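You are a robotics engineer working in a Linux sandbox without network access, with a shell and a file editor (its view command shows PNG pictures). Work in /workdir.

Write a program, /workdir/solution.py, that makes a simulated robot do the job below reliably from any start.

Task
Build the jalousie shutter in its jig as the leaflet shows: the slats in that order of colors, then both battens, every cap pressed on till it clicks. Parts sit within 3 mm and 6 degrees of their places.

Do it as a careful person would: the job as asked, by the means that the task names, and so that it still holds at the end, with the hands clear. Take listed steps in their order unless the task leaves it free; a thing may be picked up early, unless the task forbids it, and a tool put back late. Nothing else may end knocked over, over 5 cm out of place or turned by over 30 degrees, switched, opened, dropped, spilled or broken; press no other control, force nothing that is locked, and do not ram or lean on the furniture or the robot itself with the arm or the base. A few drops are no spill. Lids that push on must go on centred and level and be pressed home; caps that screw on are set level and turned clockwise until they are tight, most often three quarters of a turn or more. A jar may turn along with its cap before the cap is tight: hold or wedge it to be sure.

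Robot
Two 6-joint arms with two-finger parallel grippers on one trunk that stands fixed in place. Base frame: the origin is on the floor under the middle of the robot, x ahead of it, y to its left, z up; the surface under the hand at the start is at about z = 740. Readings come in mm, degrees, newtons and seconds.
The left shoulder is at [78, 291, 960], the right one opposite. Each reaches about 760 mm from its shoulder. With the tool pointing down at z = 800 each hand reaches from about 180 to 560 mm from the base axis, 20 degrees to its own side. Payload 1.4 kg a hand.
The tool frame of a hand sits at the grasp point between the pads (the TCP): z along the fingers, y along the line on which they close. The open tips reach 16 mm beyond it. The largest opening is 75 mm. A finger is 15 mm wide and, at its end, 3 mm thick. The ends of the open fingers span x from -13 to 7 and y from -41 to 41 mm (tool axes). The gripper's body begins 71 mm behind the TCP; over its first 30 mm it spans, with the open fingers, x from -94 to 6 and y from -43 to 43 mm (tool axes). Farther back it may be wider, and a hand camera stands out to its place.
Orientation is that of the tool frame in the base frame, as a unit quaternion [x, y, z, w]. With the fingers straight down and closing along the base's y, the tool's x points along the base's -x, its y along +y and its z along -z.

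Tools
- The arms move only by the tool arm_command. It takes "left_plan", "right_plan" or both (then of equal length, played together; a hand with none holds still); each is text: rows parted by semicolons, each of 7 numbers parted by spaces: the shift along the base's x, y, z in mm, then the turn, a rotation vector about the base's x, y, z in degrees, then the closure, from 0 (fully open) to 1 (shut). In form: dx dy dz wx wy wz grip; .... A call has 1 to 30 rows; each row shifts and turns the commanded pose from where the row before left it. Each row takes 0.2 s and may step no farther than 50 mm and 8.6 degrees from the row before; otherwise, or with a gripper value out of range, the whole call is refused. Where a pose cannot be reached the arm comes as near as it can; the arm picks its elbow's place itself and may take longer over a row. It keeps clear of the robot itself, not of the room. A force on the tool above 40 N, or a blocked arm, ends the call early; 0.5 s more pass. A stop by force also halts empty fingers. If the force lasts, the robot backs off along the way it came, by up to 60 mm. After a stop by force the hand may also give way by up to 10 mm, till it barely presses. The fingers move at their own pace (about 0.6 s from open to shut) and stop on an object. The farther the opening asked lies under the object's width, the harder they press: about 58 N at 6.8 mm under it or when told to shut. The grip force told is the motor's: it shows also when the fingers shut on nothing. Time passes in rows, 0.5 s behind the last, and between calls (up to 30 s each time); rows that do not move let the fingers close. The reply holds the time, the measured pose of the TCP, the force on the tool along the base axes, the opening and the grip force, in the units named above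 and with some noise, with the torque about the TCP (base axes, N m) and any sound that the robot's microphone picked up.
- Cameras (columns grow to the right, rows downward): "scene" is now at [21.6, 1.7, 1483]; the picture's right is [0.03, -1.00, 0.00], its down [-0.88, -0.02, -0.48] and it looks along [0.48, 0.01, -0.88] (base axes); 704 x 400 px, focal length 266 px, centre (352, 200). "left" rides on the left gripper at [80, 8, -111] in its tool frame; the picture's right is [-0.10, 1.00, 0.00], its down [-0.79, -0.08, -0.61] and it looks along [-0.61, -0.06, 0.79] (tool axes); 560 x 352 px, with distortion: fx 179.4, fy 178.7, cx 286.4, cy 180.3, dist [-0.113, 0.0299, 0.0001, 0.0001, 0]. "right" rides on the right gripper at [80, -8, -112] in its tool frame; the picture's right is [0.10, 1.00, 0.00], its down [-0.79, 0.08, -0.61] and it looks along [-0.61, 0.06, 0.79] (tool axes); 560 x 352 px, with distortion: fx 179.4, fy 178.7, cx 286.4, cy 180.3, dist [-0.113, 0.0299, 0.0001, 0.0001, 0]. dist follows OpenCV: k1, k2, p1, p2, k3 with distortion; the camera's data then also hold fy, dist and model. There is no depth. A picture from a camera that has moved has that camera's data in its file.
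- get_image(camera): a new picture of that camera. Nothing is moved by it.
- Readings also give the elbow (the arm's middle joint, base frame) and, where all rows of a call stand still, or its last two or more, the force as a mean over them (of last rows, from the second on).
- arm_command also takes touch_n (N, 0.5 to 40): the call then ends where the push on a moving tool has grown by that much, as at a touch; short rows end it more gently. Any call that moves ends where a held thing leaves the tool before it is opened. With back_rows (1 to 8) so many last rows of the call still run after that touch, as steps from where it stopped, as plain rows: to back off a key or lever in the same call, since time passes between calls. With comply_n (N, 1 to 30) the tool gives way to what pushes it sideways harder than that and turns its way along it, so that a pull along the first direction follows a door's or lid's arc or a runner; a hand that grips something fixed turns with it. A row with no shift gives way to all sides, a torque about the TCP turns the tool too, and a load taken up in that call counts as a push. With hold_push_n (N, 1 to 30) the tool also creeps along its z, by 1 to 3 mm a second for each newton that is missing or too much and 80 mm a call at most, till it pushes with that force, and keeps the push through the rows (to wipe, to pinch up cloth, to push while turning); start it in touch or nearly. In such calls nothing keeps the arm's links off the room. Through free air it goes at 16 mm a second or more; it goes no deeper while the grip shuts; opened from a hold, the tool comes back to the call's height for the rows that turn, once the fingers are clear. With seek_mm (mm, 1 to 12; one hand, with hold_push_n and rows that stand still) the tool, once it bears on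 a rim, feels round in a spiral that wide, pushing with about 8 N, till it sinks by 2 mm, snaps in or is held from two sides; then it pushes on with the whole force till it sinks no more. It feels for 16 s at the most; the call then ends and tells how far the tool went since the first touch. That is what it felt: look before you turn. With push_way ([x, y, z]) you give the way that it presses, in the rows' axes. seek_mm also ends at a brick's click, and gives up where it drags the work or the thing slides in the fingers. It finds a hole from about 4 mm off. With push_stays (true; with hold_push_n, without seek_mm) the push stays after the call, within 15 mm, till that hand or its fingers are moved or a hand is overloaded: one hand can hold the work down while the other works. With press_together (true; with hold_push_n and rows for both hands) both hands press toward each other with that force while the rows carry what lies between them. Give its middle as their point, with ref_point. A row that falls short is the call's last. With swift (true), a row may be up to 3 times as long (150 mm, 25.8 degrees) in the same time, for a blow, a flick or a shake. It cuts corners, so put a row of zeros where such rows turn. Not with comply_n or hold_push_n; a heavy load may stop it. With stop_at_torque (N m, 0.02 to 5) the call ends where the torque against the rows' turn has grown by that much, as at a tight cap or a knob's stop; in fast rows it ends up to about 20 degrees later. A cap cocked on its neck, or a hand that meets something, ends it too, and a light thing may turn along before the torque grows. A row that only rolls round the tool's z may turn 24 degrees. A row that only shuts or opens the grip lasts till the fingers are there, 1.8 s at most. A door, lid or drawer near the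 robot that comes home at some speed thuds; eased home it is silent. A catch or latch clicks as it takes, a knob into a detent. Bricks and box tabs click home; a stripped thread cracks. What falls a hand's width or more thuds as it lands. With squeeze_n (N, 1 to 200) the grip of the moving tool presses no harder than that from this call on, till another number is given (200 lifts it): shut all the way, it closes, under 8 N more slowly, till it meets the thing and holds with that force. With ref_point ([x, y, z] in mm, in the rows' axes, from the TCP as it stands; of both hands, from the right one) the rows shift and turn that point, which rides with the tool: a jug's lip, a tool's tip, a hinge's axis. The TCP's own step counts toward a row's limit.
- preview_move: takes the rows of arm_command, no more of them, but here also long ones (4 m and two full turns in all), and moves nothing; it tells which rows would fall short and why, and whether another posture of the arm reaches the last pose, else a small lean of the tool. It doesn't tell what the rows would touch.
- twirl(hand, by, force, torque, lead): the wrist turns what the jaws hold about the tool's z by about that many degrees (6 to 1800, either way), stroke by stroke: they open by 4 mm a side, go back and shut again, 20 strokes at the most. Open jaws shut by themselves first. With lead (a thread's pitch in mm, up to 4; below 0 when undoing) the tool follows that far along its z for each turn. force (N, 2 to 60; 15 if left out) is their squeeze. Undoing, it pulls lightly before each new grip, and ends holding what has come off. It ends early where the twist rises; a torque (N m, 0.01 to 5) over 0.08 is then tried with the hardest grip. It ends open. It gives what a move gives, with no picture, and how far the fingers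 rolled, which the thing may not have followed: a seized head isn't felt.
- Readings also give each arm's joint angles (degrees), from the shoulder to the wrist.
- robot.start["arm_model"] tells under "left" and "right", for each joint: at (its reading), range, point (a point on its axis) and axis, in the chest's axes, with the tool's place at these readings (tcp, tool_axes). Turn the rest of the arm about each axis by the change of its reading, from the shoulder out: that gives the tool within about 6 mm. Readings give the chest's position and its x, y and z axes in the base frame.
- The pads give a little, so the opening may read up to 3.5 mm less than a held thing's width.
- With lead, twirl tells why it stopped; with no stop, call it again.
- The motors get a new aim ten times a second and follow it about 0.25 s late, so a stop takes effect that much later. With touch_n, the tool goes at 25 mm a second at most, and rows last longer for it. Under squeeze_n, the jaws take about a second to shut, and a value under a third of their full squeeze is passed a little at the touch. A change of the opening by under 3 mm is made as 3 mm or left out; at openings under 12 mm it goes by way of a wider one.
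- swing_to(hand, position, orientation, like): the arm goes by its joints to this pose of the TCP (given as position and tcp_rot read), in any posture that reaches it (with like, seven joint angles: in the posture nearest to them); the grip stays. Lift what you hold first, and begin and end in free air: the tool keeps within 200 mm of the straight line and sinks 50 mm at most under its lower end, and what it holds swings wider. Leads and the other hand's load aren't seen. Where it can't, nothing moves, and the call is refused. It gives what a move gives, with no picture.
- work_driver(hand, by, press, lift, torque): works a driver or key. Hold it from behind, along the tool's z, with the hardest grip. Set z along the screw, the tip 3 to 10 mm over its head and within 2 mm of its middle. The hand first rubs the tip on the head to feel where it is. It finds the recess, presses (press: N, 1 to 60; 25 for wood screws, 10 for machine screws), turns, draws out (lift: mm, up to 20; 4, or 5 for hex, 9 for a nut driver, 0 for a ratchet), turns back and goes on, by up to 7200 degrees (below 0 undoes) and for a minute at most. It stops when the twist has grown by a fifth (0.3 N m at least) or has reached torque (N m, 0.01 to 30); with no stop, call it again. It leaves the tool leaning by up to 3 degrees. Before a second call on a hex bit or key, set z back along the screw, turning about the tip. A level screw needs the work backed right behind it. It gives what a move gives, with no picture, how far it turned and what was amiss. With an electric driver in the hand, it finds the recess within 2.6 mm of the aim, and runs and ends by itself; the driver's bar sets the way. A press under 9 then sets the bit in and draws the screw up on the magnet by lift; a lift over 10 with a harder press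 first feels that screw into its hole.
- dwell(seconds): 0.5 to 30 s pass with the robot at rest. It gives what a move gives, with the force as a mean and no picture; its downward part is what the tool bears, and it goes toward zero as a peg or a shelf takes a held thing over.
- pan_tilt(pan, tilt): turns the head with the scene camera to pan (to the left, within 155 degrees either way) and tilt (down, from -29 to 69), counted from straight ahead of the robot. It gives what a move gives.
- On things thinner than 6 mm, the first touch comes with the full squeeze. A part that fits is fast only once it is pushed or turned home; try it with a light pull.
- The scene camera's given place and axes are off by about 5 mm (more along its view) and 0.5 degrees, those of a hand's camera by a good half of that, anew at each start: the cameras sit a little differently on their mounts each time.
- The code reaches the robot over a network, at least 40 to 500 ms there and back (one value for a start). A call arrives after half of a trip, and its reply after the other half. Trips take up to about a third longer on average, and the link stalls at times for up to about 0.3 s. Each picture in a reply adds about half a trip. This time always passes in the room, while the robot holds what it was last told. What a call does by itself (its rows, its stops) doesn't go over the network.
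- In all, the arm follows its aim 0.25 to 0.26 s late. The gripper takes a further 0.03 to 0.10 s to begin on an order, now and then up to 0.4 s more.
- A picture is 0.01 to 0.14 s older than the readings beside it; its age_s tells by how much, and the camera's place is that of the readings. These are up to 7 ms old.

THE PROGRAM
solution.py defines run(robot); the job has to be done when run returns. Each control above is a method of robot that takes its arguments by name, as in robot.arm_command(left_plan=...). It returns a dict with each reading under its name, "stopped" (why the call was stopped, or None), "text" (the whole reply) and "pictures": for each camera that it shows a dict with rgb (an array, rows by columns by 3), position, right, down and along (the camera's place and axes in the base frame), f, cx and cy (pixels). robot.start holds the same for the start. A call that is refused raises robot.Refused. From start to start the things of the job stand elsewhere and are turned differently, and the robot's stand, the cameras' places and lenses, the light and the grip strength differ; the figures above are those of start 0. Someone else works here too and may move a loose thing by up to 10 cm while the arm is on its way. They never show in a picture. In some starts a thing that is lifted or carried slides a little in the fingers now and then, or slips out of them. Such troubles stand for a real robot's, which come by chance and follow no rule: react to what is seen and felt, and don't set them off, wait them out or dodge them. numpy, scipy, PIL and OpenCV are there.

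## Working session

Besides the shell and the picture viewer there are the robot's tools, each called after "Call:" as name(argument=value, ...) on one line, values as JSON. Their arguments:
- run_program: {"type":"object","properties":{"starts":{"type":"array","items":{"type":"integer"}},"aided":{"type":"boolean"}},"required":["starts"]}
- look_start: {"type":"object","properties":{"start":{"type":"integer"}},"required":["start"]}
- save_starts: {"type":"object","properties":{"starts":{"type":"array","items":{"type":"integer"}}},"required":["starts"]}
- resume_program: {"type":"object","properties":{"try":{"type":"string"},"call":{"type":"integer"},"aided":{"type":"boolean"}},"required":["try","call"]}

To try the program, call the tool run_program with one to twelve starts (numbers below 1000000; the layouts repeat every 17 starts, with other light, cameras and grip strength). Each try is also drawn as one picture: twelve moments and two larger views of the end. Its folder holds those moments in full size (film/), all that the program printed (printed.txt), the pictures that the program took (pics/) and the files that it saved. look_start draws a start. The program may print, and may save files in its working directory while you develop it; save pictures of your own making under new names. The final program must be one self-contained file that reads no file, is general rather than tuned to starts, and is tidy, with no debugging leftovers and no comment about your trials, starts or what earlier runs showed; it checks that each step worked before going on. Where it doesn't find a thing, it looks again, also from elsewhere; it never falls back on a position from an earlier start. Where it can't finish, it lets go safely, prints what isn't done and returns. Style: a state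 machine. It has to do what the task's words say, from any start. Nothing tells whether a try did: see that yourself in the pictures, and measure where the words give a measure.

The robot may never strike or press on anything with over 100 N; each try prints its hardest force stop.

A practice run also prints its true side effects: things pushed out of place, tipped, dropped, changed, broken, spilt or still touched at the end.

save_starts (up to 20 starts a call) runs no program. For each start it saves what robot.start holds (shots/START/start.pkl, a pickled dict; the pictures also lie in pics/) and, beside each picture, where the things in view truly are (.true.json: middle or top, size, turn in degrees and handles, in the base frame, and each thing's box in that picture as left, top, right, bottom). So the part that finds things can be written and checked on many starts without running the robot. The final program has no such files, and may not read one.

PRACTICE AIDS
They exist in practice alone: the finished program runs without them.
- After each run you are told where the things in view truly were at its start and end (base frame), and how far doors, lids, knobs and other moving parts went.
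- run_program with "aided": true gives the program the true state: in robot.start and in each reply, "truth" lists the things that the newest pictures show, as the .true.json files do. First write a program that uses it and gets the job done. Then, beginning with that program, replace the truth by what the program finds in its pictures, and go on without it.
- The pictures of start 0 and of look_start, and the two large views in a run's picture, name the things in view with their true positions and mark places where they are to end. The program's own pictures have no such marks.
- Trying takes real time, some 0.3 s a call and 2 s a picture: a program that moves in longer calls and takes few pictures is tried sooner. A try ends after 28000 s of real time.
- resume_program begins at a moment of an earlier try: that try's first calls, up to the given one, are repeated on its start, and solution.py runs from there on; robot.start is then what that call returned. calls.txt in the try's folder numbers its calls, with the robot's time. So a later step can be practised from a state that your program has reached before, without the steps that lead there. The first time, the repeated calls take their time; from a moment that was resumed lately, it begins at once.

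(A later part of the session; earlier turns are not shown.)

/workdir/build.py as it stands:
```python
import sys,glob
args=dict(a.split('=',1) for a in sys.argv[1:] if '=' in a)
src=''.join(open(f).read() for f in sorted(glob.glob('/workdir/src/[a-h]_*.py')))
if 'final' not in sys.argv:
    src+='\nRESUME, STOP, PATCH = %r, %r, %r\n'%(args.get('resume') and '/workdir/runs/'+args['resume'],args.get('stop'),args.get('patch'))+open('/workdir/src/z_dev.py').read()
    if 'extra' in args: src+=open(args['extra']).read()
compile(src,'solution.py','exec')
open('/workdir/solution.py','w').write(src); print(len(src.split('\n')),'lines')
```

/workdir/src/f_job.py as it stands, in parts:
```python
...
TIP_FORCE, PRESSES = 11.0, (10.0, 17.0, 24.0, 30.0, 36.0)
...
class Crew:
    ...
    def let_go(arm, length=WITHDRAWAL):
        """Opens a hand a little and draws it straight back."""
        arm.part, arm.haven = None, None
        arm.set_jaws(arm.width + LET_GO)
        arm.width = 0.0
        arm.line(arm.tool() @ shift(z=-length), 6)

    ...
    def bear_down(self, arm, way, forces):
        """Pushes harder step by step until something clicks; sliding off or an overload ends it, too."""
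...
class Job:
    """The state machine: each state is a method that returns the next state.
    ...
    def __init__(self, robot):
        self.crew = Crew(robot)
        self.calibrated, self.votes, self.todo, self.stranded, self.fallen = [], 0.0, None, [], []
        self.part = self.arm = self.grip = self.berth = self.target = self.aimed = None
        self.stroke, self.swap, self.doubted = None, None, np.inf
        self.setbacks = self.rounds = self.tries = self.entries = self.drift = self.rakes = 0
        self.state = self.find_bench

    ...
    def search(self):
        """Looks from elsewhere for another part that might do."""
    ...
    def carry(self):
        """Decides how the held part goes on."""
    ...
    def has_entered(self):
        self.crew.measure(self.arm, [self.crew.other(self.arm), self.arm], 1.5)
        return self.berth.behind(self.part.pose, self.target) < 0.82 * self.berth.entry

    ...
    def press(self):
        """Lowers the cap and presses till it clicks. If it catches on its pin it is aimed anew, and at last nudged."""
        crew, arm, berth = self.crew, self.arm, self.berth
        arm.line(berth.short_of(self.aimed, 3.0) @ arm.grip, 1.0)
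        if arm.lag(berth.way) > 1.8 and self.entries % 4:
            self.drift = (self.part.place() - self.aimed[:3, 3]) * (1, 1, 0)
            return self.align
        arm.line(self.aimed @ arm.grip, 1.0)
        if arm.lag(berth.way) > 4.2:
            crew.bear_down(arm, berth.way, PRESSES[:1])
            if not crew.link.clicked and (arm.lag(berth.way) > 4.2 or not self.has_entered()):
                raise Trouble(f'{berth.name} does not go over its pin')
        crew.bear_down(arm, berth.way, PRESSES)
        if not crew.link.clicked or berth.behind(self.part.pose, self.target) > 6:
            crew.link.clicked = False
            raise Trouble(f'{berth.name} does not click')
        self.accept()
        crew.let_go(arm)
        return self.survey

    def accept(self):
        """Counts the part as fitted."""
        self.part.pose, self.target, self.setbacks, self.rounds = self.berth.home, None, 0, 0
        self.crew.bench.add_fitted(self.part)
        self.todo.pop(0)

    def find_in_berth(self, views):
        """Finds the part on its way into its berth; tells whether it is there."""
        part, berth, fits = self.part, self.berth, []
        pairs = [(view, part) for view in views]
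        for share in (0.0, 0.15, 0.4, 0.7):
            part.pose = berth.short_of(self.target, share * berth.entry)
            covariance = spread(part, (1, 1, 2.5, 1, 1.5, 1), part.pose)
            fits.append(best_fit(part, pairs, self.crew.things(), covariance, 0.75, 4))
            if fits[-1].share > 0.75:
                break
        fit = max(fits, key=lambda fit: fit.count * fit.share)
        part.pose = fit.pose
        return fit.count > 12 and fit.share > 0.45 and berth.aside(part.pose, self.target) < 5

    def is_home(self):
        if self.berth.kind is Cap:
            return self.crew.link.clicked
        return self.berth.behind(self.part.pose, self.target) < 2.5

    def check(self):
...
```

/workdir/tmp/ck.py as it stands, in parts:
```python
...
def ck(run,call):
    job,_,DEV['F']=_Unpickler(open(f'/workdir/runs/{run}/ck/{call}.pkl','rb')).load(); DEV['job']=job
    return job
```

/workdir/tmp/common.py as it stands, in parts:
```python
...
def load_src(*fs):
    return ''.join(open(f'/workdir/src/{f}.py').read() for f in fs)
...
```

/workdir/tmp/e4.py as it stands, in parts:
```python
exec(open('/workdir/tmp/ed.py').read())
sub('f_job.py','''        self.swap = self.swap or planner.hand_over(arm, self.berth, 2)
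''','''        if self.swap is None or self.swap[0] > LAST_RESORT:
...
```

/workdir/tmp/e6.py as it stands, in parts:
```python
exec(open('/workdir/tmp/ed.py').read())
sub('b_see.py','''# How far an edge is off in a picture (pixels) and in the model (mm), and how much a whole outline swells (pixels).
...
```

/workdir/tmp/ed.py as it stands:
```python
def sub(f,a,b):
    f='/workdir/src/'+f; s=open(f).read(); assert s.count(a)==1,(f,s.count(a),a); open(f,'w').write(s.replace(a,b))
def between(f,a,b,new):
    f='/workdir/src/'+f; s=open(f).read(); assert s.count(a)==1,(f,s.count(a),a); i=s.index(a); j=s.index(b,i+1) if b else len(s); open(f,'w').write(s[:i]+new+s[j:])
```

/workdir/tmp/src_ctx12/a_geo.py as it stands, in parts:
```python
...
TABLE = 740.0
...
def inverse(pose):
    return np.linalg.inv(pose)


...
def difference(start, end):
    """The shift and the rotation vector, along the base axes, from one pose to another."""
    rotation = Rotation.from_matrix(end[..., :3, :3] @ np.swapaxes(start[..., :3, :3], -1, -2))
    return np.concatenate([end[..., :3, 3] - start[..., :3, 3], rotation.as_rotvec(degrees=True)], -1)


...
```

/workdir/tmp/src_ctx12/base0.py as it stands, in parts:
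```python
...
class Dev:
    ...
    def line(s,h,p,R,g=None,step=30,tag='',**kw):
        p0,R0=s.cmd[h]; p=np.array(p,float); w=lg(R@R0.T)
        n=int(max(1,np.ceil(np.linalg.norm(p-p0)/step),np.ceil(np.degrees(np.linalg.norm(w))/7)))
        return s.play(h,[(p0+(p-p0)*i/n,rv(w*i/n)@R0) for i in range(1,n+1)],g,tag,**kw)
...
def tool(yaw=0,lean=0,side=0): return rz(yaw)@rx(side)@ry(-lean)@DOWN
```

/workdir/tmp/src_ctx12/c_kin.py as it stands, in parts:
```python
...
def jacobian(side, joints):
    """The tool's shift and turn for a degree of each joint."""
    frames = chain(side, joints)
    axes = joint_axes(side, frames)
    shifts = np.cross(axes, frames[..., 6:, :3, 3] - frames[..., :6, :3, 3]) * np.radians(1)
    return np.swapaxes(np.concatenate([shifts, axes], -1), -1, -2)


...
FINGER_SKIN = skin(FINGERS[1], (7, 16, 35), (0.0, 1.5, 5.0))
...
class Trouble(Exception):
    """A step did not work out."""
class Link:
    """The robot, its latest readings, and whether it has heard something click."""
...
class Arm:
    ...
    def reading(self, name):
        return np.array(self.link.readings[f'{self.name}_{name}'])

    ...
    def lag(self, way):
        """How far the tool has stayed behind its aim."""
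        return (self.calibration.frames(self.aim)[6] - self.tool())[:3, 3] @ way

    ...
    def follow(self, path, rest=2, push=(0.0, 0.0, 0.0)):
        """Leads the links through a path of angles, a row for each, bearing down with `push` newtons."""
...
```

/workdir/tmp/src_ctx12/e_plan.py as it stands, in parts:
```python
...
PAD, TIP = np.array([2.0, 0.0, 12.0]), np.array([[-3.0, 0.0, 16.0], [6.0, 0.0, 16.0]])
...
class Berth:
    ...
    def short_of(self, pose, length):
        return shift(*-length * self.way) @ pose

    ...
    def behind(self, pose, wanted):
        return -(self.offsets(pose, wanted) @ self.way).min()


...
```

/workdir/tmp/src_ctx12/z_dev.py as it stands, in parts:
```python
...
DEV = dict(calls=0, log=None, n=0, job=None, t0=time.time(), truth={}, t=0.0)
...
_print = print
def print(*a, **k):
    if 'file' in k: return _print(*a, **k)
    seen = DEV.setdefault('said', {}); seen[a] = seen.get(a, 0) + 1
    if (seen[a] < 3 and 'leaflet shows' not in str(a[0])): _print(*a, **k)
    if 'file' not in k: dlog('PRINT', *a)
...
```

```bash
cd /workdir/tmp; cat > t80.py <<'E'
import pickle,sys
from common import *
exec(load_src('a_geo','b_see','c_kin'))
np.set_printoptions(suppress=True,precision=1,linewidth=200)
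def moves(run):
    f=open('/workdir/runs/%s/moves.pkl'%run,'rb')
    while True:
        try: yield pickle.load(f)
        except EOFError: return
for run,lo,hi in (('033_start228',531,538),('033_start228',577,583),('029_start126',0,9999),('029_start118',0,9999)):
    print(run)
    for m in moves(run):
        if m['state']=='press' and lo<=m['call']<=hi and (hi<999 or m['force'][2]>9):
            side=1 if m['name']=='right' else -1
            e=m['orders'][-1]-m['joints']; J=jacobian(side,m['joints'])
            tau=J[:3].T@m['force']/np.radians(1000)
            print(m['call'],m['name'][0],'q',m['joints'],'err',e,'F',m['force'],'tau(F)',tau,'lever %.0f'%(J[2,3]/np.radians(1)),'read-q',(np.abs(m['read'][[0,1,3,4,5,6]])-np.abs(m['joints']))[1:4])
E
OMP_NUM_THREADS=1 python3 t80.py
```

```text
033_start228
531 r q [ 27.7  73.3  41.1   6.9  83.1 -11.3] err [-0.1  0.2  0.1 -0.7 -0.3 -0.8] F [-1.9 -0.5  2.6] tau(F) [ 0.3 -1.5 -0.7 -0.2 -0.1  0. ] lever -182 read-q [-0.  -0.   0.1]
532 r q [ 27.7  73.3  41.8   6.1  83.2 -11.2] err [-0.1  0.5 -0.4 -0.2 -0.4 -0.9] F [-0.2  0.8  4.2] tau(F) [ 0.6 -2.9 -1.8 -0.8 -0.2  0. ] lever -183 read-q [ 0.1 -0.3  0.3]
533 r q [ 27.7  73.   43.5   4.5  83.  -11.4] err [-0.1  1.8 -1.5  6.9  0.1 -0.7] F [5.9 3.6 8.8] tau(F) [ 0.2 -7.  -5.3 -2.7 -0.1 -0.1] lever -184 read-q [-0.   0.  -0.1]
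534 r q [ 27.7  73.   44.    4.5  83.  -11.4] err [-0.1  2.4 -1.6 10.8  0.4 -0.6] F [ 4.2  2.4 11.1] tau(F) [ 0.1 -8.2 -5.8 -2.8 -0.  -0.1] lever -182 read-q [-0.  0.  0.]
535 r q [ 27.7  73.5  43.4   5.2  82.9 -11.6] err [-0.1  2.7 -0.6 13.9  0.6 -0.4] F [-4.3 -2.  18.2] tau(F) [  0.2 -11.7  -6.7  -2.5  -0.2  -0. ] lever -181 read-q [ 0.  0. -0.]
536 r q [ 27.7  73.8  43.3   5.6  82.9 -11.5] err [-0.1  2.9 -0.1 16.8  0.8 -0.5] F [-4.7 -2.4 20.8] tau(F) [  0.1 -13.3  -7.6  -2.8  -0.2  -0. ] lever -179 read-q [-0.   0.1 -0.1]
537 r q [ 27.6  73.7  44.4   4.9  82.8 -11.6] err [-0.   3.6 -0.9 20.8  1.  -0.4] F [ 7.8  5.4 22.8] tau(F) [  0.7 -16.9 -11.8  -5.6  -0.2  -0.1] lever -178 read-q [ 0.2 -0.3  0.3]
538 r q [ 27.4  73.6  41.4   6.3  82.3 -11.9] err [ 0.2  0.2 -0.  -0.4  0.6 -0.2] F [8.5 5.6 3.8] tau(F) [ 0.6 -4.  -3.8 -2.3 -0.1 -0.1] lever -183 read-q [-0.   0.1 -0.2]
033_start228
577 r q [ 27.8  71.1  48.4  -0.7  82.7 -11. ] err [-0.1  0.1  0.3 -0.  -0.1 -0.5] F [3.8 1.  1.7] tau(F) [-0.7 -1.7 -1.6 -0.9  0.2 -0.1] lever -190 read-q [ 0.  -0.2 -0.2]
578 r q [ 27.8  71.6  48.1  -0.4  82.7 -11. ] err [-0.   0.5  1.2  5.3  0.2 -0.5] F [-10.3  -4.7  10.9] tau(F) [ 0.6 -5.8 -2.2 -0.3 -0.3  0.1] lever -188 read-q [-0.  -0.1 -0.1]
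579 r q [ 27.7  70.8  50.9  -2.9  82.8 -10.9] err [ 0.   2.  -1.2 11.8  0.3 -0.6] F [-4.9 -2.6 11.6] tau(F) [ 0.1 -7.1 -3.7 -1.3 -0.1 -0. ] lever -190 read-q [ 0.  -0.1 -0.1]
580 r q [ 27.6  71.   51.   -2.5  82.4 -11.2] err [ 0.1  2.4 -0.9 15.3  0.9 -0.2] F [ 4.7  3.2 15.4] tau(F) [  0.4 -11.3  -7.9  -3.8  -0.1  -0.1] lever -187 read-q [-0.   0.1  0.1]
581 r q [ 27.6  71.1  51.3  -2.7  82.5 -11.1] err [ 0.1  3.  -0.8 19.   1.  -0.4] F [ 5.6  3.  18.6] tau(F) [ -0.  -13.5  -9.4  -4.5  -0.1  -0.1] lever -187 read-q [-0.1  0.1  0.1]
582 r q [ 27.8  71.4  51.5  -2.7  82.6 -11.1] err [-0.   3.2 -0.7 22.4  1.  -0.4] F [-0.9 -0.5 21.1] tau(F) [ -0.  -14.1  -8.7  -3.8  -0.1  -0.1] lever -186 read-q [-0.   0.   0.1]
583 r q [ 27.7  70.9  49.   -1.3  83.2 -11.1] err [ 0.   0.2 -0.4  0.5 -0.6 -0.3] F [-15.   -6.5   2. ] tau(F) [ 1.   0.9  2.8  2.1 -0.4  0.2] lever -190 read-q [ 0.2 -0.3 -0.3]
029_start126
542 r q [11.4 58.1 65.4  9.8 89.4 -7.4] err [-0.1  1.1  0.4  3.7 -0.5 -0.3] F [-8.5 -2.  12.2] tau(F) [-0.2 -6.2 -2.2 -0.1  0.1 -0. ] lever -145 read-q [-0.   0.  -0.1]
543 r q [11.3 58.3 65.4 10.  89.3 -7.4] err [ 0.   1.5  0.7  6.5 -0.4 -0.3] F [-7.1 -0.5 17.3] tau(F) [ 0.5 -9.4 -4.6 -1.1 -0.1  0. ] lever -143 read-q [ 0.1 -0.   0.1]
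576 r q [ 28.   74.4  41.2   5.5  83.4 -10.6] err [0.  1.2 0.  5.3 0.6 0.1] F [ 3.6  0.6 11.9] tau(F) [-0.9 -8.6 -5.9 -2.7  0.2 -0.1] lever -183 read-q [ 0.1 -0.4  0.3]
577 r q [ 27.9  74.6  41.    6.   83.2 -10.6] err [0.1 1.6 0.6 8.6 1.  0.1] F [ 0.  -0.8 17.1] tau(F) [ -0.5 -11.6  -7.2  -3.    0.   -0.1] lever -182 read-q [-0. -0. -0.]
578 r q [ 28.1  74.8  41.4   6.1  83.3 -10.6] err [-0.   2.2  0.6 12.4  1.1  0.1] F [-0.4 -1.8 20.6] tau(F) [ -1.  -13.8  -8.5  -3.5   0.1  -0.1] lever -180 read-q [-0.1  0.3 -0.2]
579 r q [ 28.   75.6  40.6   7.   83.3 -10.5] err [ 0.1  2.   1.8 14.9  1.3  0.1] F [-5.1 -2.5 23.5] tau(F) [  0.2 -15.1  -8.7  -3.2  -0.2  -0. ] lever -177 read-q [-0.2  0.3 -0.2]
580 r q [ 28.   75.3  42.2   5.7  83.4 -10.4] err [ 0.   2.8  0.6 19.5  1.4 -0. ] F [ 6.6  3.2 24.3] tau(F) [ -0.3 -17.6 -11.9  -5.5  -0.   -0.2] lever -177 read-q [ 0.  -0.1  0. ]
608 r q [15.7 37.4 94.5 21.9 89.6 -9. ] err [ 0.   0.6  0.  -0.8  0.2  0.4] F [1.6 0.2 9.1] tau(F) [-0.1 -4.3 -3.2 -1.   0.1 -0. ] lever -68 read-q [ 0.  -0.1  0.1]
609 r q [15.6 37.6 94.7 21.7 89.6 -8.9] err [0.1 1.  0.2 1.3 0.2 0.3] F [ 1.   0.6 15.9] tau(F) [ 0.2 -7.3 -5.  -1.3  0.  -0. ] lever -67 read-q [ 0.  -0.1  0. ]
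648 r q [ 31.   45.9  94.1 -10.   62.  -29.5] err [ 0.1  1.   0.2  4.2  1.2 -0.4] F [-3.9 -3.3 13.1] tau(F) [-0.2 -6.4 -3.  -1.1 -0.6  0. ] lever -152 read-q [0.  0.1 0.1]
649 r q [ 31.   46.   94.1  -9.6  62.1 -29.4] err [ 0.   1.4  0.6  7.   2.  -0.5] F [-3.4 -4.6 18.2] tau(F) [-0.9 -9.1 -4.7 -1.8 -0.6 -0. ] lever -151 read-q [ 0.1 -0.  -0. ]
650 r q [ 30.9  46.3  94.4  -9.6  61.7 -29.4] err [ 0.2  1.8  0.7 10.1  3.3 -0.5] F [-2.3 -2.3 21.7] tau(F) [ -0.3 -11.3  -6.6  -2.7  -0.9  -0. ] lever -149 read-q [ 0.  0. -0.]
029_start118
406 r q [20.6 63.9 55.3 11.6 91.7 -0.9] err [0.2 1.  0.5 3.6 1.1 0.2] F [-10.5  -5.   10.2] tau(F) [-0.7 -4.8 -1.1  0.6  0.3 -0.1] lever -153 read-q [ 0. -0. -0.]
407 r q [20.7 63.9 55.8 11.5 91.9 -0.8] err [0.1 1.6 0.4 6.9 0.8 0.2] F [-0.6 -1.3 16. ] tau(F) [ -0.7 -10.   -6.   -2.2   0.2  -0.1] lever -152 read-q [ 0.1 -0.2  0.1]
442 l q [14.9 65.1 47.3 25.7 91.8  4.3] err [-0.   1.1  0.2  3.1  0.3  0.4] F [-11.1   2.1  10.4] tau(F) [ 0.5 -4.9 -1.2  1.  -0.1  0. ] lever -128 read-q [ 0. -0.  0.]
443 l q [15.  65.1 47.6 25.6 91.9  4.4] err [-0.1  1.7  0.3  5.6  0.2  0.2] F [-2.8 -1.2 16. ] tau(F) [ 1.2 -9.5 -5.4 -1.5 -0.3  0.1] lever -127 read-q [ 0.1 -0.2  0.2]
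444 l q [14.9 65.5 47.3 26.2 91.7  4.4] err [-0.   1.9  0.9  7.4  0.3  0.3] F [-4.4 -1.4 20.6] tau(F) [  1.6 -12.1  -6.7  -1.7  -0.4   0.1] lever -124 read-q [-0.  -0.   0.1]
445 l q [15.  65.8 47.3 26.6 91.7  4.4] err [-0.1  2.2  1.3  9.1  0.2  0.2] F [ 0.2 -0.7 23.8] tau(F) [  0.4 -14.6  -8.9  -3.   -0.1   0.1] lever -122 read-q [ 0.   0.  -0.1]
494 r q [ 26.1  49.1  72.3  37.4  86.  -12.2] err [-0.   0.5  1.  -0.1  0.  -0.4] F [-2.8  0.1 10.6] tau(F) [ 0.7 -4.8 -2.3  0.1 -0.2  0.1] lever -47 read-q [ 0. -0.  0.]
495 r q [ 26.1  49.2  72.5  37.2  86.  -12.2] err [-0.1  0.8  1.1  0.8  0.1 -0.4] F [ 3.   1.3 17.6] tau(F) [-0.1 -9.  -6.1 -1.6 -0.  -0. ] lever -46 read-q [-0.  0. -0.]
542 r q [ 43.7  59.7  61.4  12.7  82.9 -10.3] err [-0.1  0.8  1.1  2.6  1.5 -0.4] F [ 0.5  0.2 14.5] tau(F) [-0.1 -8.9 -5.7 -2.2 -0.1 -0. ] lever -143 read-q [-0.1  0.1  0. ]
543 r q [ 43.6  59.9  61.2  13.1  82.7 -10.3] err [ 0.   1.1  1.7  5.1  2.  -0.4] F [-1.7 -2.9 20.2] tau(F) [ -0.5 -11.9  -6.8  -2.2  -0.1  -0. ] lever -142 read-q [-0.   0.2 -0.1]
544 r q [ 43.6  60.5  60.7  14.4  82.8 -10.3] err [ 0.   1.2  2.5  6.8  2.2 -0.4] F [-2.8 -1.9 23.3] tau(F) [  0.4 -13.7  -7.9  -2.5  -0.3   0. ] lever -137 read-q [-0.1  0.1  0. ]
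```

```bash
cd /workdir; python3 - <<'E'
exec(open('/workdir/tmp/ed.py').read())
between('f_job.py','''        if arm.lag(berth.way) > 4.2:
            crew.bear_down(arm, berth.way, PRESSES[:1])''','''    def accept(self):''','''        if arm.lag(berth.way) > 4.2:
            crew.bear_down(arm, berth.way, PRESSES[:1])
            if not crew.link.clicked and (arm.lag(berth.way) > 4.2 or self.is_perched()):
                return self.tug
        return self.snap

    def is_perched(self):
        """Tells whether the cap is seen to have stayed on top of its pin while the fingers went down."""
        with contextlib.suppress(Trouble):
            return not self.has_entered()
        return False

    def snap(self):
        """Presses the cap till it clicks."""
        crew, arm, berth = self.crew, self.arm, self.berth
        crew.bear_down(arm, berth.way, PRESSES)
        if not crew.link.clicked or berth.behind(self.part.pose, self.target) > 6:
            crew.link.clicked = False
            return self.tug
        self.accept()
        crew.let_go(arm)
        return self.survey

    def tug(self):
        """Tries the cap with a light pull. One that grips its pin would lift the frame, so it has to go on instead."""
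        arm, berth = self.arm, self.berth
        arm.line(berth.short_of(self.aimed, 13.0) @ arm.grip, 2)
        if arm.lag(-berth.way) < 6:
            raise Trouble(f'{berth.name} has not gone onto its pin')
        arm.line(self.aimed @ arm.grip, 2)
        self.tugs += 1
        if self.tugs < 4:
            return self.snap
        self.crew.let_go(arm)
        return self.inspect

''')
sub('f_job.py','"""Lowers the cap and presses till it clicks. If it catches on its pin it is aimed anew, and at last nudged."""','"""Lowers the cap over its pin. If it catches there it is aimed anew, and at last nudged."""')
sub('f_job.py','self.setbacks = self.rounds = self.tries = self.entries = self.drift = self.rakes = 0','self.setbacks = self.rounds = self.tries = self.entries = self.drift = self.rakes = self.tugs = 0')
sub('f_job.py','        self.tries = self.entries = self.drift = self.rakes = 0','        self.tries = self.entries = self.drift = self.rakes = self.tugs = 0')
E
cat tmp/ed.py; grep -n "def press" -A52 src/f_job.py | head -70; ls runs/033_start228/ck | grep "^53"
cat > tmp/x8.py <<'E'
def snap(self):
    crew, arm, berth = self.crew, self.arm, self.berth
    def show(t):
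        m = difference(self.aimed @ arm.grip, arm.tool())
        _print(t, 'F', arm.reading('force'), 'M', arm.reading('ft_torque'), 'off', m.round(1), 'click', crew.link.clicked)
    def tug():
        arm.line(berth.short_of(self.aimed, 13.0) @ arm.grip, 2); show(' tug lag %.1f' % arm.lag(-berth.way))
        arm.line(self.aimed @ arm.grip, 2); show(' back')
    try:
        show('start'); tug()
        crew.bear_down(arm, berth.way, PRESSES[:1]); show('10'); tug()
        crew.bear_down(arm, berth.way, PRESSES[:3]); show('24'); tug()
        for f in (10, 17, 24, 31, 38, 46, 54, 62):
            arm.follow([arm.aim], push=f * berth.way); show(f)
        arm.follow([arm.aim]); show('end'); tug()
    except Trouble as e:
        show(str(e)[:60])
Job.snap = snap
E
python3 build.py resume=033_start228/ck/530.pkl "patch=job.tugs=0" extra=tmp/x8.py
```

```text
def sub(f,a,b):
    f='/workdir/src/'+f; s=open(f).read(); assert s.count(a)==1,(f,s.count(a),a); open(f,'w').write(s.replace(a,b))
def between(f,a,b,new):
    f='/workdir/src/'+f; s=open(f).read(); assert s.count(a)==1,(f,s.count(a),a); i=s.index(a); j=s.index(b,i+1) if b else len(s); open(f,'w').write(s[:i]+new+s[j:])
622:    def press(self):
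623-        """Lowers the cap over its pin. If it catches there it is aimed anew, and at last nudged."""
624-        crew, arm, berth = self.crew, self.arm, self.berth
625-        arm.line(berth.short_of(self.aimed, 3.0) @ arm.grip, 1.0)
626-        if arm.lag(berth.way) > 1.8 and self.entries % 4:
627-            self.drift = (self.part.place() - self.aimed[:3, 3]) * (1, 1, 0)
628-            return self.align
629-        arm.line(self.aimed @ arm.grip, 1.0)
630-        if arm.lag(berth.way) > 4.2:
631-            crew.bear_down(arm, berth.way, PRESSES[:1])
632-            if not crew.link.clicked and (arm.lag(berth.way) > 4.2 or self.is_perched()):
633-                return self.tug
634-        return self.snap
635-
636-    def is_perched(self):
637-        """Tells whether the cap is seen to have stayed on top of its pin while the fingers went down."""
638-        with contextlib.suppress(Trouble):
639-            return not self.has_entered()
640-        return False
641-
642-    def snap(self):
643-        """Presses the cap till it clicks."""
644-        crew, arm, berth = self.crew, self.arm, self.berth
645-        crew.bear_down(arm, berth.way, PRESSES)
646-        if not crew.link.clicked or berth.behind(self.part.pose, self.target) > 6:
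647-            crew.link.clicked = False
648-            return self.tug
649-        self.accept()
650-        crew.let_go(arm)
651-        return self.survey
652-
653-    def tug(self):
654-        """Tries the cap with a light pull. One that grips its pin would lift the frame, so it has to go on instead."""
655-        arm, berth = self.arm, self.berth
656-        arm.line(berth.short_of(self.aimed, 13.0) @ arm.grip, 2)
657-        if arm.lag(-berth.way) < 6:
658-            raise Trouble(f'{berth.name} has not gone onto its pin')
659-        arm.line(self.aimed @ arm.grip, 2)
660-        self.tugs += 1
661-        if self.tugs < 4:
662-            return self.snap
663-        self.crew.let_go(arm)
664-        return self.inspect
665-
666-    def accept(self):
667-        """Counts the part as fitted."""
668-        self.part.pose, self.target, self.setbacks, self.rounds = self.berth.home, None, 0, 0
669-        self.crew.bench.add_fitted(self.part)
670-        self.todo.pop(0)
671-
672-    def find_in_berth(self, views):
673-        """Finds the part on its way into its berth; tells whether it is there."""
674-        part, berth, fits = self.part, self.berth, []
530.pkl
538.pkl
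539.pkl
2601 lines
```

Call:
resume_program(try="033_start228", call=530, aided=true)

```text
start 228: the program ran to its end; ended at 1534 s after 20 calls; force stops 0; side effects: jal cap0 is still touched; picture: runs/034_start228/film.png
truly, at the start (base frame, mm): blue slat middle [391.0, 206.0, 771.0], turned -127.0 degrees; yellow slat middle [488.0, 333.0, 771.0], turned -127.0 degrees; red slat middle [416.0, 237.0, 771.0], turned -127.0 degrees; yellow slat middle [367.0, 174.0, 771.0], turned -127.0 degrees; blue slat middle [464.0, 301.0, 771.0], turned -127.0 degrees; red slat middle [440.0, 269.0, 771.0], turned -127.0 degrees; green batten middle [587.0, -317.0, 744.0], turned -5.0 degrees; green batten middle [441.0, -448.0, 744.0], turned -9.0 degrees; brass dome cap middle [460.0, -564.0, 747.0], turned 65.0 degrees; brass dome cap middle [671.0, -414.0, 747.0], turned -39.0 degrees; slat holder middle [428.0, 253.0, 751.0], turned -127.0 degrees; shutter frame middle [595.0, -70.0, 773.0], turned -90.0 degrees
truly, at the end (base frame, mm): blue slat middle [596.0, -123.0, 765.0], turned -90.0 degrees; yellow slat middle [597.0, -15.0, 765.0], turned -90.0 degrees; red slat middle [596.0, -51.0, 765.0], turned -90.0 degrees; yellow slat middle [596.0, -87.0, 765.0], turned -90.0 degrees; blue slat middle [595.0, 21.0, 765.0], turned -90.0 degrees; red slat middle [595.0, -159.0, 765.0], turned -90.0 degrees; green batten middle [677.0, -71.0, 792.0], turned 90.0 degrees; green batten middle [512.0, -70.0, 792.0], turned 90.0 degrees; brass dome cap middle [678.0, 40.0, 803.0], turned 96.0 degrees; brass dome cap middle [677.0, -180.0, 803.0], turned -18.0 degrees; shutter frame middle [595.0, -70.0, 773.0], turned -90.0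 degrees; leaflet middle [870.0, 25.0, 873.0], turned -83.0 degrees; slat holder middle [428.0, 253.0, 751.0], turned -127.0 degrees
start F [-0.7  1.2  4.4] M [-0.03  0.12 -0.08] off [ 0.5  0.5  3.   0.3 -0.3 -0.1] click False
 tug lag 4.5 F [ 1.5  1.4 -5. ] M [ 0.07 -0.11 -0.03] off [-1.3 -0.4  8.5 -0.3  0.4  0.2] click False
 back F [0.4 0.7 3.3] M [-0.06  0.14 -0.06] off [ 0.4  1.2  2.3 -0.1 -0.1  0.3] click False
10 F [-11.9  -7.4   1.4] M [ 0.05 -0.07 -0.04] off [ 0.9  0.7  2.1  0.2 -0.2  0.6] click False
 tug lag 1.3 F [-2.3 -1.4 -2.9] M [ 0.1  -0.13 -0.03] off [-0.6  0.5 11.7 -0.1  0.3  0.5] click False
 back F [1.  1.3 2.7] M [-0.04  0.11 -0.03] off [ 0.2  1.   2.3 -0.  -0.1  0.6] click False
24 F [-17.2  -8.6   4.9] M [ 0.01 -0.04 -0.01] off [ 1.1  1.1  1.4 -0.2  0.4  0.6] click False
 tug lag 2.8 F [-1.9 -1.1 -3.2] M [ 0.06 -0.1   0.04] off [-0.9  0.3 10.2 -0.2  0.3  0.6] click False
 back F [-11.7  -6.8   2.1] M [-0.01  0.11 -0.04] off [ 0.4  1.   3.1  0.2 -0.5  0.5] click False
10 F [ 4.1  2.6 11.6] M [-0.08  0.2  -0.05] off [-1.1  1.1 -3.4  0.3 -0.4  0.7] click False
17 F [ 0.8  0.3 16.2] M [ 0.01  0.13 -0.01] off [-2.6  0.3 -6.9 -0.2  0.4  0.6] click False
24 F [-2.2 -1.4 19.4] M [ 0.13 -0.02  0.  ] off [ -4.8  -0.2 -11.3  -0.4   1.1   0.7] click False
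31 F [ 4.2  2.1 21.8] M [0.15 0.17 0.02] off [ -6.9   1.3 -14.   -0.4   1.2   0.9] click True
38 F [ 5.   2.8 23.5] M [ 0.32 -0.17  0.02] off [ -8.5  -0.1 -21.8  -0.9   2.1   0.7] click True
stopped in row 3 (right hand): the arm was blocked; the comm F [-16.3  -8.3  13. ] M [ 0.01 -0.13 -0.02] off [-1.1  2.9 -4.6  0.3 -0.2  0.9] click True
real 1375 s, robot 1534 s, calls 550
```

```bash
cd /workdir; ls runs/033_start213/ck | grep "^6[01]"; cat > tmp/x9.py <<'E'
_call2 = Link.call
def call2(self, control, **kw):
    r = _call2(self, control, **kw)
    q = DEV['robot'].get_image(camera='scene')
    _print(DEV['calls'], [k for k in kw], [(t['name'][:6], t['centre']) for t in q.get('truth') or [] if 'batten' in t['name'] or 'frame' in t['name']])
    return r
Link.call = call2
E
python3 build.py resume=033_start213/ck/607.pkl "patch=job.tugs=0; Job.is_perched=lambda self: not self.has_entered()" extra=tmp/x9.py "stop=name=='align'"
```

```text
603.pkl
604.pkl
607.pkl
613.pkl
614.pkl
619.pkl
2590 lines
```

Call:
resume_program(try="033_start213", call=607, aided=true)

```text
start 213: the program ran to its end; ended at 1927 s after 34 calls; force stops 0; side effects: jal cap3 is still touched; picture: runs/035_start213/film.png
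truly, at the start (base frame, mm): blue slat middle [461.0, 226.0, 771.0], turned -109.0 degrees; yellow slat middle [513.0, 377.0, 771.0], turned -109.0 degrees; red slat middle [474.0, 264.0, 771.0], turned -109.0 degrees; yellow slat middle [447.0, 188.0, 771.0], turned -109.0 degrees; blue slat middle [500.0, 339.0, 771.0], turned -109.0 degrees; red slat middle [487.0, 302.0, 771.0], turned -109.0 degrees; green batten middle [454.0, -53.0, 744.0], turned -92.0 degrees; green batten middle [697.0, -293.0, 744.0], turned 6.0 degrees; brass dome cap middle [573.0, -478.0, 747.0], turned -127.0 degrees; brass dome cap middle [493.0, -270.0, 747.0], turned -147.0 degrees; brass dome cap middle [756.0, -379.0, 747.0], turned 20.0 degrees; slat holder middle [480.0, 283.0, 751.0], turned -109.0 degrees
truly, at the end (base frame, mm): yellow slat middle [645.0, 36.0, 765.0], turned -90.0 degrees; yellow slat middle [645.0, -36.0, 765.0], turned 90.0 degrees; blue slat middle [646.0, 72.0, 765.0], turned -90.0 degrees; red slat middle [645.0, 0.0, 765.0], turned -90.0 degrees; green batten middle [728.0, -20.0, 792.0], turned -90.0 degrees; green batten middle [563.0, -19.0, 792.0], turned 90.0 degrees; brass dome cap middle [728.0, 91.0, 803.0], turned -53.0 degrees; brass dome cap middle [728.0, -129.0, 803.0], turned -82.0 degrees; brass dome cap middle [563.0, 92.0, 836.0], turned 78.0 degrees; slat holder middle [480.0, 283.0, 751.0], turned -109.0 degrees; shutter frame middle [645.0, -19.0, 773.0], turned -90.0 degrees; leaflet middle [919.0, 65.0, 873.0], turned -102.0 degrees
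608 ['right_plan'] [('green ', [728.0, -20.0, 792.0]), ('green ', [563.0, -18.0, 792.0]), ('shutte', [646.0, -19.0, 773.0])]
609 ['right_plan'] [('green ', [728.0, -20.0, 792.0]), ('green ', [563.0, -18.0, 792.0]), ('shutte', [646.0, -19.0, 773.0])]
610 ['right_plan'] [('green ', [728.0, -20.0, 792.0]), ('green ', [563.0, -18.0, 792.0]), ('shutte', [646.0, -19.0, 773.0])]
611 ['right_plan'] [('green ', [728.0, -20.0, 792.0]), ('green ', [563.0, -19.0, 792.0]), ('shutte', [645.0, -19.0, 773.0])]
614 ['right_plan'] [('green ', [728.0, -20.0, 792.0]), ('green ', [563.0, -19.0, 792.0]), ('shutte', [645.0, -19.0, 773.0])]
615 ['right_plan'] [('green ', [728.0, -20.0, 792.0]), ('green ', [563.0, -19.0, 792.0]), ('shutte', [645.0, -19.0, 773.0])]
616 ['right_plan'] [('green ', [728.0, -20.0, 792.0]), ('green ', [563.0, -18.0, 792.0]), ('shutte', [645.0, -19.0, 773.0])]
617 ['right_plan'] [('green ', [728.0, -20.0, 792.0]), ('green ', [563.0, -18.0, 792.0]), ('shutte', [645.0, -19.0, 773.0])]
618 ['right_plan'] [('green ', [728.0, -20.0, 792.0]), ('green ', [563.0, -18.0, 792.0]), ('shutte', [645.0, -19.0, 773.0])]
619 ['right_plan'] [('green ', [728.0, -20.0, 792.0]), ('green ', [563.0, -18.0, 792.0]), ('shutte', [645.0, -19.0, 773.0])]
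620 ['right_plan'] [('green ', [728.0, -20.0, 792.0]), ('green ', [563.0, -19.0, 792.0]), ('shutte', [645.0, -19.0, 773.0])]
tug: cap 4 has not gone onto its pin
621 ['right_plan'] [('green ', [728.0, -20.0, 792.0]), ('green ', [563.0, -19.0, 792.0]), ('shutte', [645.0, -19.0, 773.0])]
622 ['left_plan'] [('green ', [728.0, -20.0, 792.0]), ('green ', [563.0, -19.0, 792.0]), ('shutte', [645.0, -19.0, 773.0])]
623 ['right_plan'] [('green ', [728.0, -20.0, 792.0]), ('green ', [563.0, -19.0, 792.0]), ('shutte', [645.0, -19.0, 773.0])]
624 ['left_plan'] [('green ', [728.0, -20.0, 792.0]), ('green ', [563.0, -19.0, 792.0]), ('shutte', [645.0, -19.0, 773.0])]
real 1531 s, robot 1924 s, calls 626
```

```bash
cd /workdir; cut -c1-230 runs/035_start213/dev.txt | grep -v "PRINT 6"; cat runs/035_start213/calls.txt | tail -36 | head -5
```

```text
[607 0s/1398s] STATE press cap 4 right
[608 1876s/1405s]       call arm_command right 11  F [-0.7, -3.5, 8.5] w 14.2  
[608 1876s/1407s]     line end right [-0.14  0.81  3.76  0.48  0.35 -0.07]
[609 1878s/1412s]       call arm_command right 5  F [-3.1, -4.9, 11.2] w 14.2  
[609 1878s/1414s]     line end right [0.06 0.79 5.97 0.6  0.37 0.03]
[610 1880s/1419s]       call arm_command right 3  F [-1.5, -5.2, 16.2] w 14.2  
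[611 1882s/1425s]       call arm_command right 3  F [-6.5, -9.1, 4.9] w 14.2  
[612 1882s/1429s]       picture left
[613 1882s/1432s]       picture right
[613 1882s/1432s]     f396 Frame n=87 share=0.70 merit=0.52 [(21, 25), (31, 42), (34, 57)] moved [ 0.28  0.01  0.25  0.04 -0.06  0.  ] sd [0.22 0.36 0.2  0.06 0.06 0.08]
[613 1882s/1433s]     f397 Pin n=0 share=0.00 merit=0.33 [] moved [0. 0. 0. 0. 0. 0.] sd [0.01 0.01 0.01 0.45 0.45 0.01]
[613 1882s/1433s]     f398 Pin n=0 share=0.00 merit=0.33 [] moved [0. 0. 0. 0. 0. 0.] sd [0.01 0.01 0.01 0.45 0.45 0.01]
[613 1882s/1434s]     f399 Cap n=19 share=0.56 merit=0.38 [(4, 16), (15, 18)] moved [ 0.33  0.73  0.57 -0.04  0.16  0.  ] sd [0.58 0.73 0.43 0.93 1.09 1.2 ]
[613 1882s/1435s]     f400 Cap n=24 share=0.69 merit=0.47 [(6, 17), (18, 18)] moved [ 0.16  0.44  0.5  -2.1   1.23  0.05] sd [0.59 0.81 0.47 3.05 2.   2.  ]
[613 1882s/1435s]     locate True [-82.4 111.2  65.5] truth err [-0.4  1.2  0.5] in berth axes [ 0.13  1.16  2.51 -1.25  1.57  0.1 ]
[613 1882s/1435s] STATE snap cap 4 right
[614 1889s/1450s]       call arm_command right 3  F [3.6, -0.8, 11.8] w 14.2  
[615 1891s/1457s]       call arm_command right 3  F [-4.6, -5.7, 16.6] w 14.2  
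[616 1893s/1465s]       call arm_command right 3  F [-1.8, -4.9, 21.1] w 14.2  
[617 1895s/1472s]       call arm_command right 3  F [2.6, -1.7, 23.8] w 14.2  
[618 1897s/1478s]       call arm_command right 3  F [4.5, 0.6, 25.2] w 14.2  
[619 1900s/1486s]       call arm_command right 5  F [-10.7, -8.9, 4.8] w 14.2  
[619 1900s/1488s] STATE tug cap 4 right
[620 1902s/1493s]       call arm_command right 8  F [10.8, 6.8, -2.9] w 14.2  
[620 1902s/1494s]     line end right [-0.39 -0.05  0.01  0.1   0.44  0.23]
[620 1902s/1494s] PRINT tug: cap 4 has not gone onto its pin
[620 1902s/1494s] STATE recover cap 4 right
[621 1905s/1497s]       call arm_command right 7  F [0.3, -0.6, -3.7] w 14.2  
[621 1905s/1498s]     line end right [-0.71 -0.53 -1.08 -0.16 -0.04  0.25]
[621 1905s/1498s] STATE carry cap 4 right
[621 1905s/1498s] STATE present cap 4 right
[622 1912s/1504s]       call arm_command left 24  F [0.1, -0.4, -3.7] w 74.7  
[623 1915s/1508s]       call arm_command right 8  F [10.2, 7.5, -4.1] w 14.2  
[624 1924s/1522s]       call arm_command left 23  F [1.2, 0.9, 4.2] w 74.7  
[625 1924s/1524s]       picture left
[625 1924s/1525s]     f401 Frame n=90 share=0.89 merit=0.65 [(0, 1), (11, 15), (26, 47), (37, 38)] moved [ 0.22 -0.15  0.12 -0.05 -0.08 -0.03] sd [0.34 0.31 0.21 0.07 0.07 0.07]
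[626 1924s/1527s]       picture right
[626 1924s/1528s]     f402 Frame n=140 share=0.77 merit=0.54 [(32, 50), (10, 17), (54, 59), (42, 56)] moved [-0.09  0.58  0.07  0.05 -0.06  0.09] sd [0.23 0.28 0.25 0.06 0.06 0.08]
[626 1924s/1528s]     f403 Pin n=11 share=0.73 merit=0.61 [(11, 15)] moved [ 0.    0.   -0.    0.14  0.17  0.  ] sd [0.01 0.01 0.01 0.4  0.23 0.01]
[626 1924s/1528s]     f404 Pin n=16 share=0.94 merit=0.90 [(16, 17)] moved [ 0.   -0.    0.    0.18 -0.39 -0.  ] sd [0.01 0.01 0.01 0.18 0.23 0.01]
[626 1924s/1529s]     f405 Cap n=22 share=0.69 merit=0.48 [(7, 15), (15, 17)] moved [-0.14 -0.66  0.9  -0.02  0.04 -0.01] sd [0.57 0.49 0.46 1.34 1.23 1.2 ]
[626 1924s/1530s]     f406 Cap n=24 share=0.69 merit=0.47 [(6, 17), (17, 18)] moved [-0.33 -0.6   0.91  0.26  0.21 -0.01] sd [0.67 0.55 0.57 3.13 2.43 1.99]
[626 1924s/1531s]     locate True [-82.6 110.4  97.7] truth err [-0.6 -0.6  1.7] in berth axes [-0.12  0.4  34.74 -0.07 -0.11  0.05]
[626 1924s/1531s] STATE align cap 4 right
606 1871.8 s get_image
607 1872.4 s get_image
608 1875.6 s arm_command
609 1876.0 s get_image
610 1878.1 s arm_command
```

```bash
cd /workdir; cat tmp/ck.py; cat > solution.py <<'E'
def run(robot):
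    q = robot.get_image(camera='scene')
    print([(t['name'][:6], t['centre']) for t in q.get('truth') or [] if 'batten' in t['name'] or 'frame' in t['name'] or 'cap' in t['name']])
E
```

```text
import sys,os
os.environ.setdefault('OMP_NUM_THREADS','1')
from common import *
def load_all(run=None):
    src=''.join(open(f).read() for f in sorted(glob.glob('/workdir/src/[a-h]_*.py')))
    return src+"\nRESUME=STOP=PATCH=None\n"+open('/workdir/src/z_dev.py').read()
exec(load_all())
print=_print; DEV['log']=sys.stdout; DEV['robot']=None
def ck(run,call):
    job,_,DEV['F']=_Unpickler(open(f'/workdir/runs/{run}/ck/{call}.pkl','rb')).load(); DEV['job']=job
    return job
```

Call:
resume_program(try="033_start213", call=614, aided=true)

```text
start 213: the program ran to its end; ended at 1890 s after 1 calls; force stops 0; side effects: jal cap3 is still touched; picture: runs/036_start213/film.png
truly, at the start (base frame, mm): blue slat middle [461.0, 226.0, 771.0], turned -109.0 degrees; yellow slat middle [513.0, 377.0, 771.0], turned -109.0 degrees; red slat middle [474.0, 264.0, 771.0], turned -109.0 degrees; yellow slat middle [447.0, 188.0, 771.0], turned -109.0 degrees; blue slat middle [500.0, 339.0, 771.0], turned -109.0 degrees; red slat middle [487.0, 302.0, 771.0], turned -109.0 degrees; green batten middle [454.0, -53.0, 744.0], turned -92.0 degrees; green batten middle [697.0, -293.0, 744.0], turned 6.0 degrees; brass dome cap middle [573.0, -478.0, 747.0], turned -127.0 degrees; brass dome cap middle [493.0, -270.0, 747.0], turned -147.0 degrees; brass dome cap middle [756.0, -379.0, 747.0], turned 20.0 degrees; slat holder middle [480.0, 283.0, 751.0], turned -109.0 degrees
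truly, at the end (base frame, mm): blue slat middle [644.0, -73.0, 771.0], turned 91.0 degrees; yellow slat middle [641.0, 35.0, 777.0], turned -89.0 degrees; yellow slat middle [643.0, -37.0, 773.0], turned 91.0 degrees; blue slat middle [642.0, 71.0, 779.0], turned -89.0 degrees; red slat middle [642.0, -1.0, 775.0], turned -89.0 degrees; green batten middle [726.0, -21.0, 800.0], turned -89.0 degrees; green batten middle [561.0, -22.0, 801.0], turned 91.0 degrees; brass dome cap middle [562.0, -133.0, 807.0], turned -109.0 degrees; brass dome cap middle [724.0, 89.0, 817.0], turned -52.0 degrees; brass dome cap middle [727.0, -130.0, 806.0], turned -81.0 degrees; brass dome cap middle [561.0, 89.0, 835.0], turned 89.0 degrees; shutter frame middle [643.0, -20.0, 781.0], turned -89.0 degrees; slat holder middle [480.0, 283.0, 751.0], turned -109.0 degrees; leaflet middle [919.0, 65.0, 873.0], turned -102.0 degrees
[('green ', [726.0, -21.0, 800.0]), ('green ', [561.0, -22.0, 801.0]), ('brass ', [562.0, -133.0, 807.0]), ('brass ', [724.0, 89.0, 817.0]), ('brass ', [727.0, -130.0, 806.0]), ('brass ', [560.0, 88.0, 835.0]), ('shutte', [643.0, -20.0, 781.0])]
```

```bash
cd /workdir/tmp; cat > t81.py <<'E'
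exec(open('ck.py').read())
import re
def tips(job):
    arm=job.arm
    pts=np.vstack([carry(job.target@arm.grip,FINGER_SKIN[:,:3]*(1,s,1)+(0,s*arm.width/2,0)) for s in (1,-1)])
    low=pts[:,2].min()-(TABLE+56)
    lean=np.degrees(np.arccos(-(job.target@arm.grip)[2,2]))
    pad=carry(inverse(job.berth.home)@job.target@arm.grip,PAD[None])[0]
    return low,lean,pad
for run in sorted(glob.glob('/workdir/runs/03[35]*')):
    run=os.path.basename(run); L=open(f'/workdir/runs/{run}/dev.txt').read().split('\n')
    st=None
    for l in L:
        if 'STATE' in l:
            if st and len(F)>1:
                try: job=ck(run,st[0]); low,lean,pad=tips(job)
                except Exception as e: low=lean=0; pad=np.zeros(3)
                print(run[4:],st[1],'tip %.1f lean %.0f'%(low,lean),pad.round(1),F,'click' if click else 'NO')
            m=re.match(r'\[(\d+) .*STATE (press|snap) (.*)',l); st=m and (int(m[1]),m[3]); F=[]; click=False
        m=re.search(r'call arm_command \w+ 3 .*?F (\[.*?\])',l)
        if m and st: F.append(eval(m[1])[2])
        if st and 'heard: snap' in l: click=True
E
python3 t81.py
```

```text
start212 cap 1 right tip 1.9 lean 44 [2.1 1.  0.6] [12.7, 18.6, 22.6] click
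start212 cap 2 left tip 3.3 lean 35 [0.5 0.3 1.8] [13.1, 18.8, 3.6] click
start212 cap 3 right tip 3.6 lean 20 [0.1 0.  1.7] [10.3, 16.4, 21.1, 1.7] click
start212 cap 4 right tip 2.3 lean 45 [0.4 0.3 1. ] [11.9, 19.4] click
start213 cap 1 right tip 3.4 lean 52 [ 0.7 -0.1  2.1] [11.4, 17.6, 18.8] click
start213 cap 2 left tip 2.1 lean 57 [ 0.9 -1.1  0.8] [12.3, 18.9, 21.1] click
start213 cap 3 right tip 3.0 lean 25 [ 1.1 -0.1  1.3] [13.7, 18.5, 4.7] click
start213 cap 4 right tip 2.0 lean 53 [0.2 0.3 0.7] [15.3, 3.9] NO
start213 cap 4 left tip 2.0 lean 33 [ 1.2 -1.2  0.6] [10.0, 12.4, 12.7, 18.4, 21.2] NO
start214 cap 1 right tip 3.0 lean 40 [0.7 0.4 1.7] [13.4, 18.0, 21.6] click
start214 cap 2 left tip 3.6 lean 45 [ 0.9 -0.6  2.3] [11.9, 15.8] click
start214 cap 3 right tip 3.2 lean 19 [0.1 0.  1.4] [12.1, 15.9, 21.4, 3.9] click
start214 cap 4 right tip 4.2 lean 37 [-0.2 -0.5  2.9] [9.3, 15.4, -0.6] click
start215 cap 1 left tip 2.0 lean 40 [-0.9  0.2  0.6] [14.7, 18.8] click
start215 cap 2 left tip 1.5 lean 27 [-0.9  0.1 -0.1] [13.4, 17.3, 1.7] click
start215 cap 3 right tip 2.4 lean 25 [0.3 1.3 0.7] [9.5, 16.2, 1.9] click
start215 cap 4 left tip 2.5 lean 40 [ 0.5 -0.8  1.2] [11.2, 14.2, 0.6] click
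start216 cap 1 right tip 4.4 lean 35 [ 0.1 -0.   3. ] [13.1, 17.1, 21.2] click
start216 cap 2 left tip 2.9 lean 35 [-0.6  0.3  1.5] [10.2, 1.1, 1.8] click
start216 cap 3 right tip 3.8 lean 15 [0.9 0.3 1.7] [12.8, 16.3, 20.8, 6.1] click
start216 cap 4 right tip 2.7 lean 35 [0.4 1.1 1.3] [12.2, 16.1, 22.8] click
start217 cap 1 right tip 3.9 lean 40 [0.5 0.1 2.6] [10.4, 17.2] click
start217 cap 2 left tip 2.6 lean 33 [0.2 0.2 1.2] [12.4, 16.6, 5.4] click
start217 cap 3 right tip 3.3 lean 15 [-0.3 -0.2  1.2] [12.4, 17.6, 21.8, 1.6] click
start217 cap 4 left tip 3.0 lean 20 [0.1 0.1 1.2] [11.8, 17.0, 22.2, 0.6] click
start218 cap 1 right tip 2.2 lean 45 [-0.2 -0.   0.9] [12.5, 15.6] click
start218 cap 2 left tip 1.9 lean 47 [ 0.7 -0.2  0.6] [11.3, 15.9] click
start218 cap 3 right tip 4.4 lean 35 [0.6 0.9 3. ] [14.2, 18.0, 6.6] click
start218 cap 4 left tip 4.3 lean 25 [-0.1  0.5  2.6] [14.0, 19.0, 23.3, 1.8] click
start219 cap 1 right tip 2.0 lean 49 [0.9 0.5 0.7] [13.8, 17.5] click
start219 cap 2 left tip 2.0 lean 45 [0.  0.  0.7] [11.8, 14.8] click
start219 cap 3 right tip 3.7 lean 20 [-0.8 -0.   1.8] [14.8, 18.2, 3.5] click
start219 cap 4 right tip 2.7 lean 45 [0.  0.7 1.4] [13.1, 17.4] click
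start220 cap 1 right tip 2.3 lean 47 [0.1 0.  1. ] [13.4, 18.0, 21.6, 23.8] click
start220 cap 2 left tip 2.1 lean 42 [ 0.8 -0.5  0.8] [12.3, 15.2] click
start220 cap 3 right tip 4.2 lean 20 [-0.8 -0.1  2.4] [14.1, 18.2, 4.2] click
start220 cap 4 right tip 3.4 lean 49 [-0.7 -1.2  2.1] [13.4, 19.0, 23.0] click
start224 cap 1 left tip 3.0 lean 51 [ 1.  -0.6  1.6] [11.6, 15.6] click
start224 cap 2 left tip 2.6 lean 40 [ 0.5 -0.3  1.3] [10.8, 15.6, 19.1] click
start224 cap 3 right tip 2.6 lean 50 [-0.2  0.6  1.2] [12.9, 17.3] click
start224 cap 4 right tip 4.9 lean 61 [-0.3 -0.2  3.5] [11.6, 16.4, 17.8] click
start225 cap 1 left tip 3.2 lean 51 [-0.  -0.   1.9] [11.5, 15.8] click
start225 cap 2 left tip 3.9 lean 40 [0.1 0.2 2.6] [11.5, 16.9] click
start225 cap 3 right tip 3.5 lean 30 [-0.1  0.3  2. ] [12.1, 17.4, 3.8] click
start225 cap 4 right tip 1.3 lean 55 [-1.6 -1.1  0. ] [8.9, -0.3, 0.3] click
start228 cap 1 right tip 4.9 lean 45 [-2.1 -0.4  3.6] [10.6, 15.7] click
start228 cap 2 right tip 4.2 lean 57 [-1.4 -1.3  2.7] [8.8, 11.1, 18.2, 20.8, 22.8] NO
start228 cap 2 right tip 3.5 lean 59 [-2.6 -2.1  2.1] [10.9, 11.6, 15.4, 18.6, 21.1] click
start228 cap 3 right tip 3.3 lean 24 [-0.7 -0.5  1.6] [13.9, 16.0, 3.6] click
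start228 cap 4 right tip 4.3 lean 51 [0.3 0.5 2.9] [11.5, 18.9] click
start213 cap 4 right tip 2.0 lean 53 [0.2 0.3 0.7] [16.2, 4.9] NO
start213 cap 4 right tip 1.5 lean 55 [ 0.  -0.1  0.2] [11.8, 16.6, 21.1, 23.8, 25.2] NO
```

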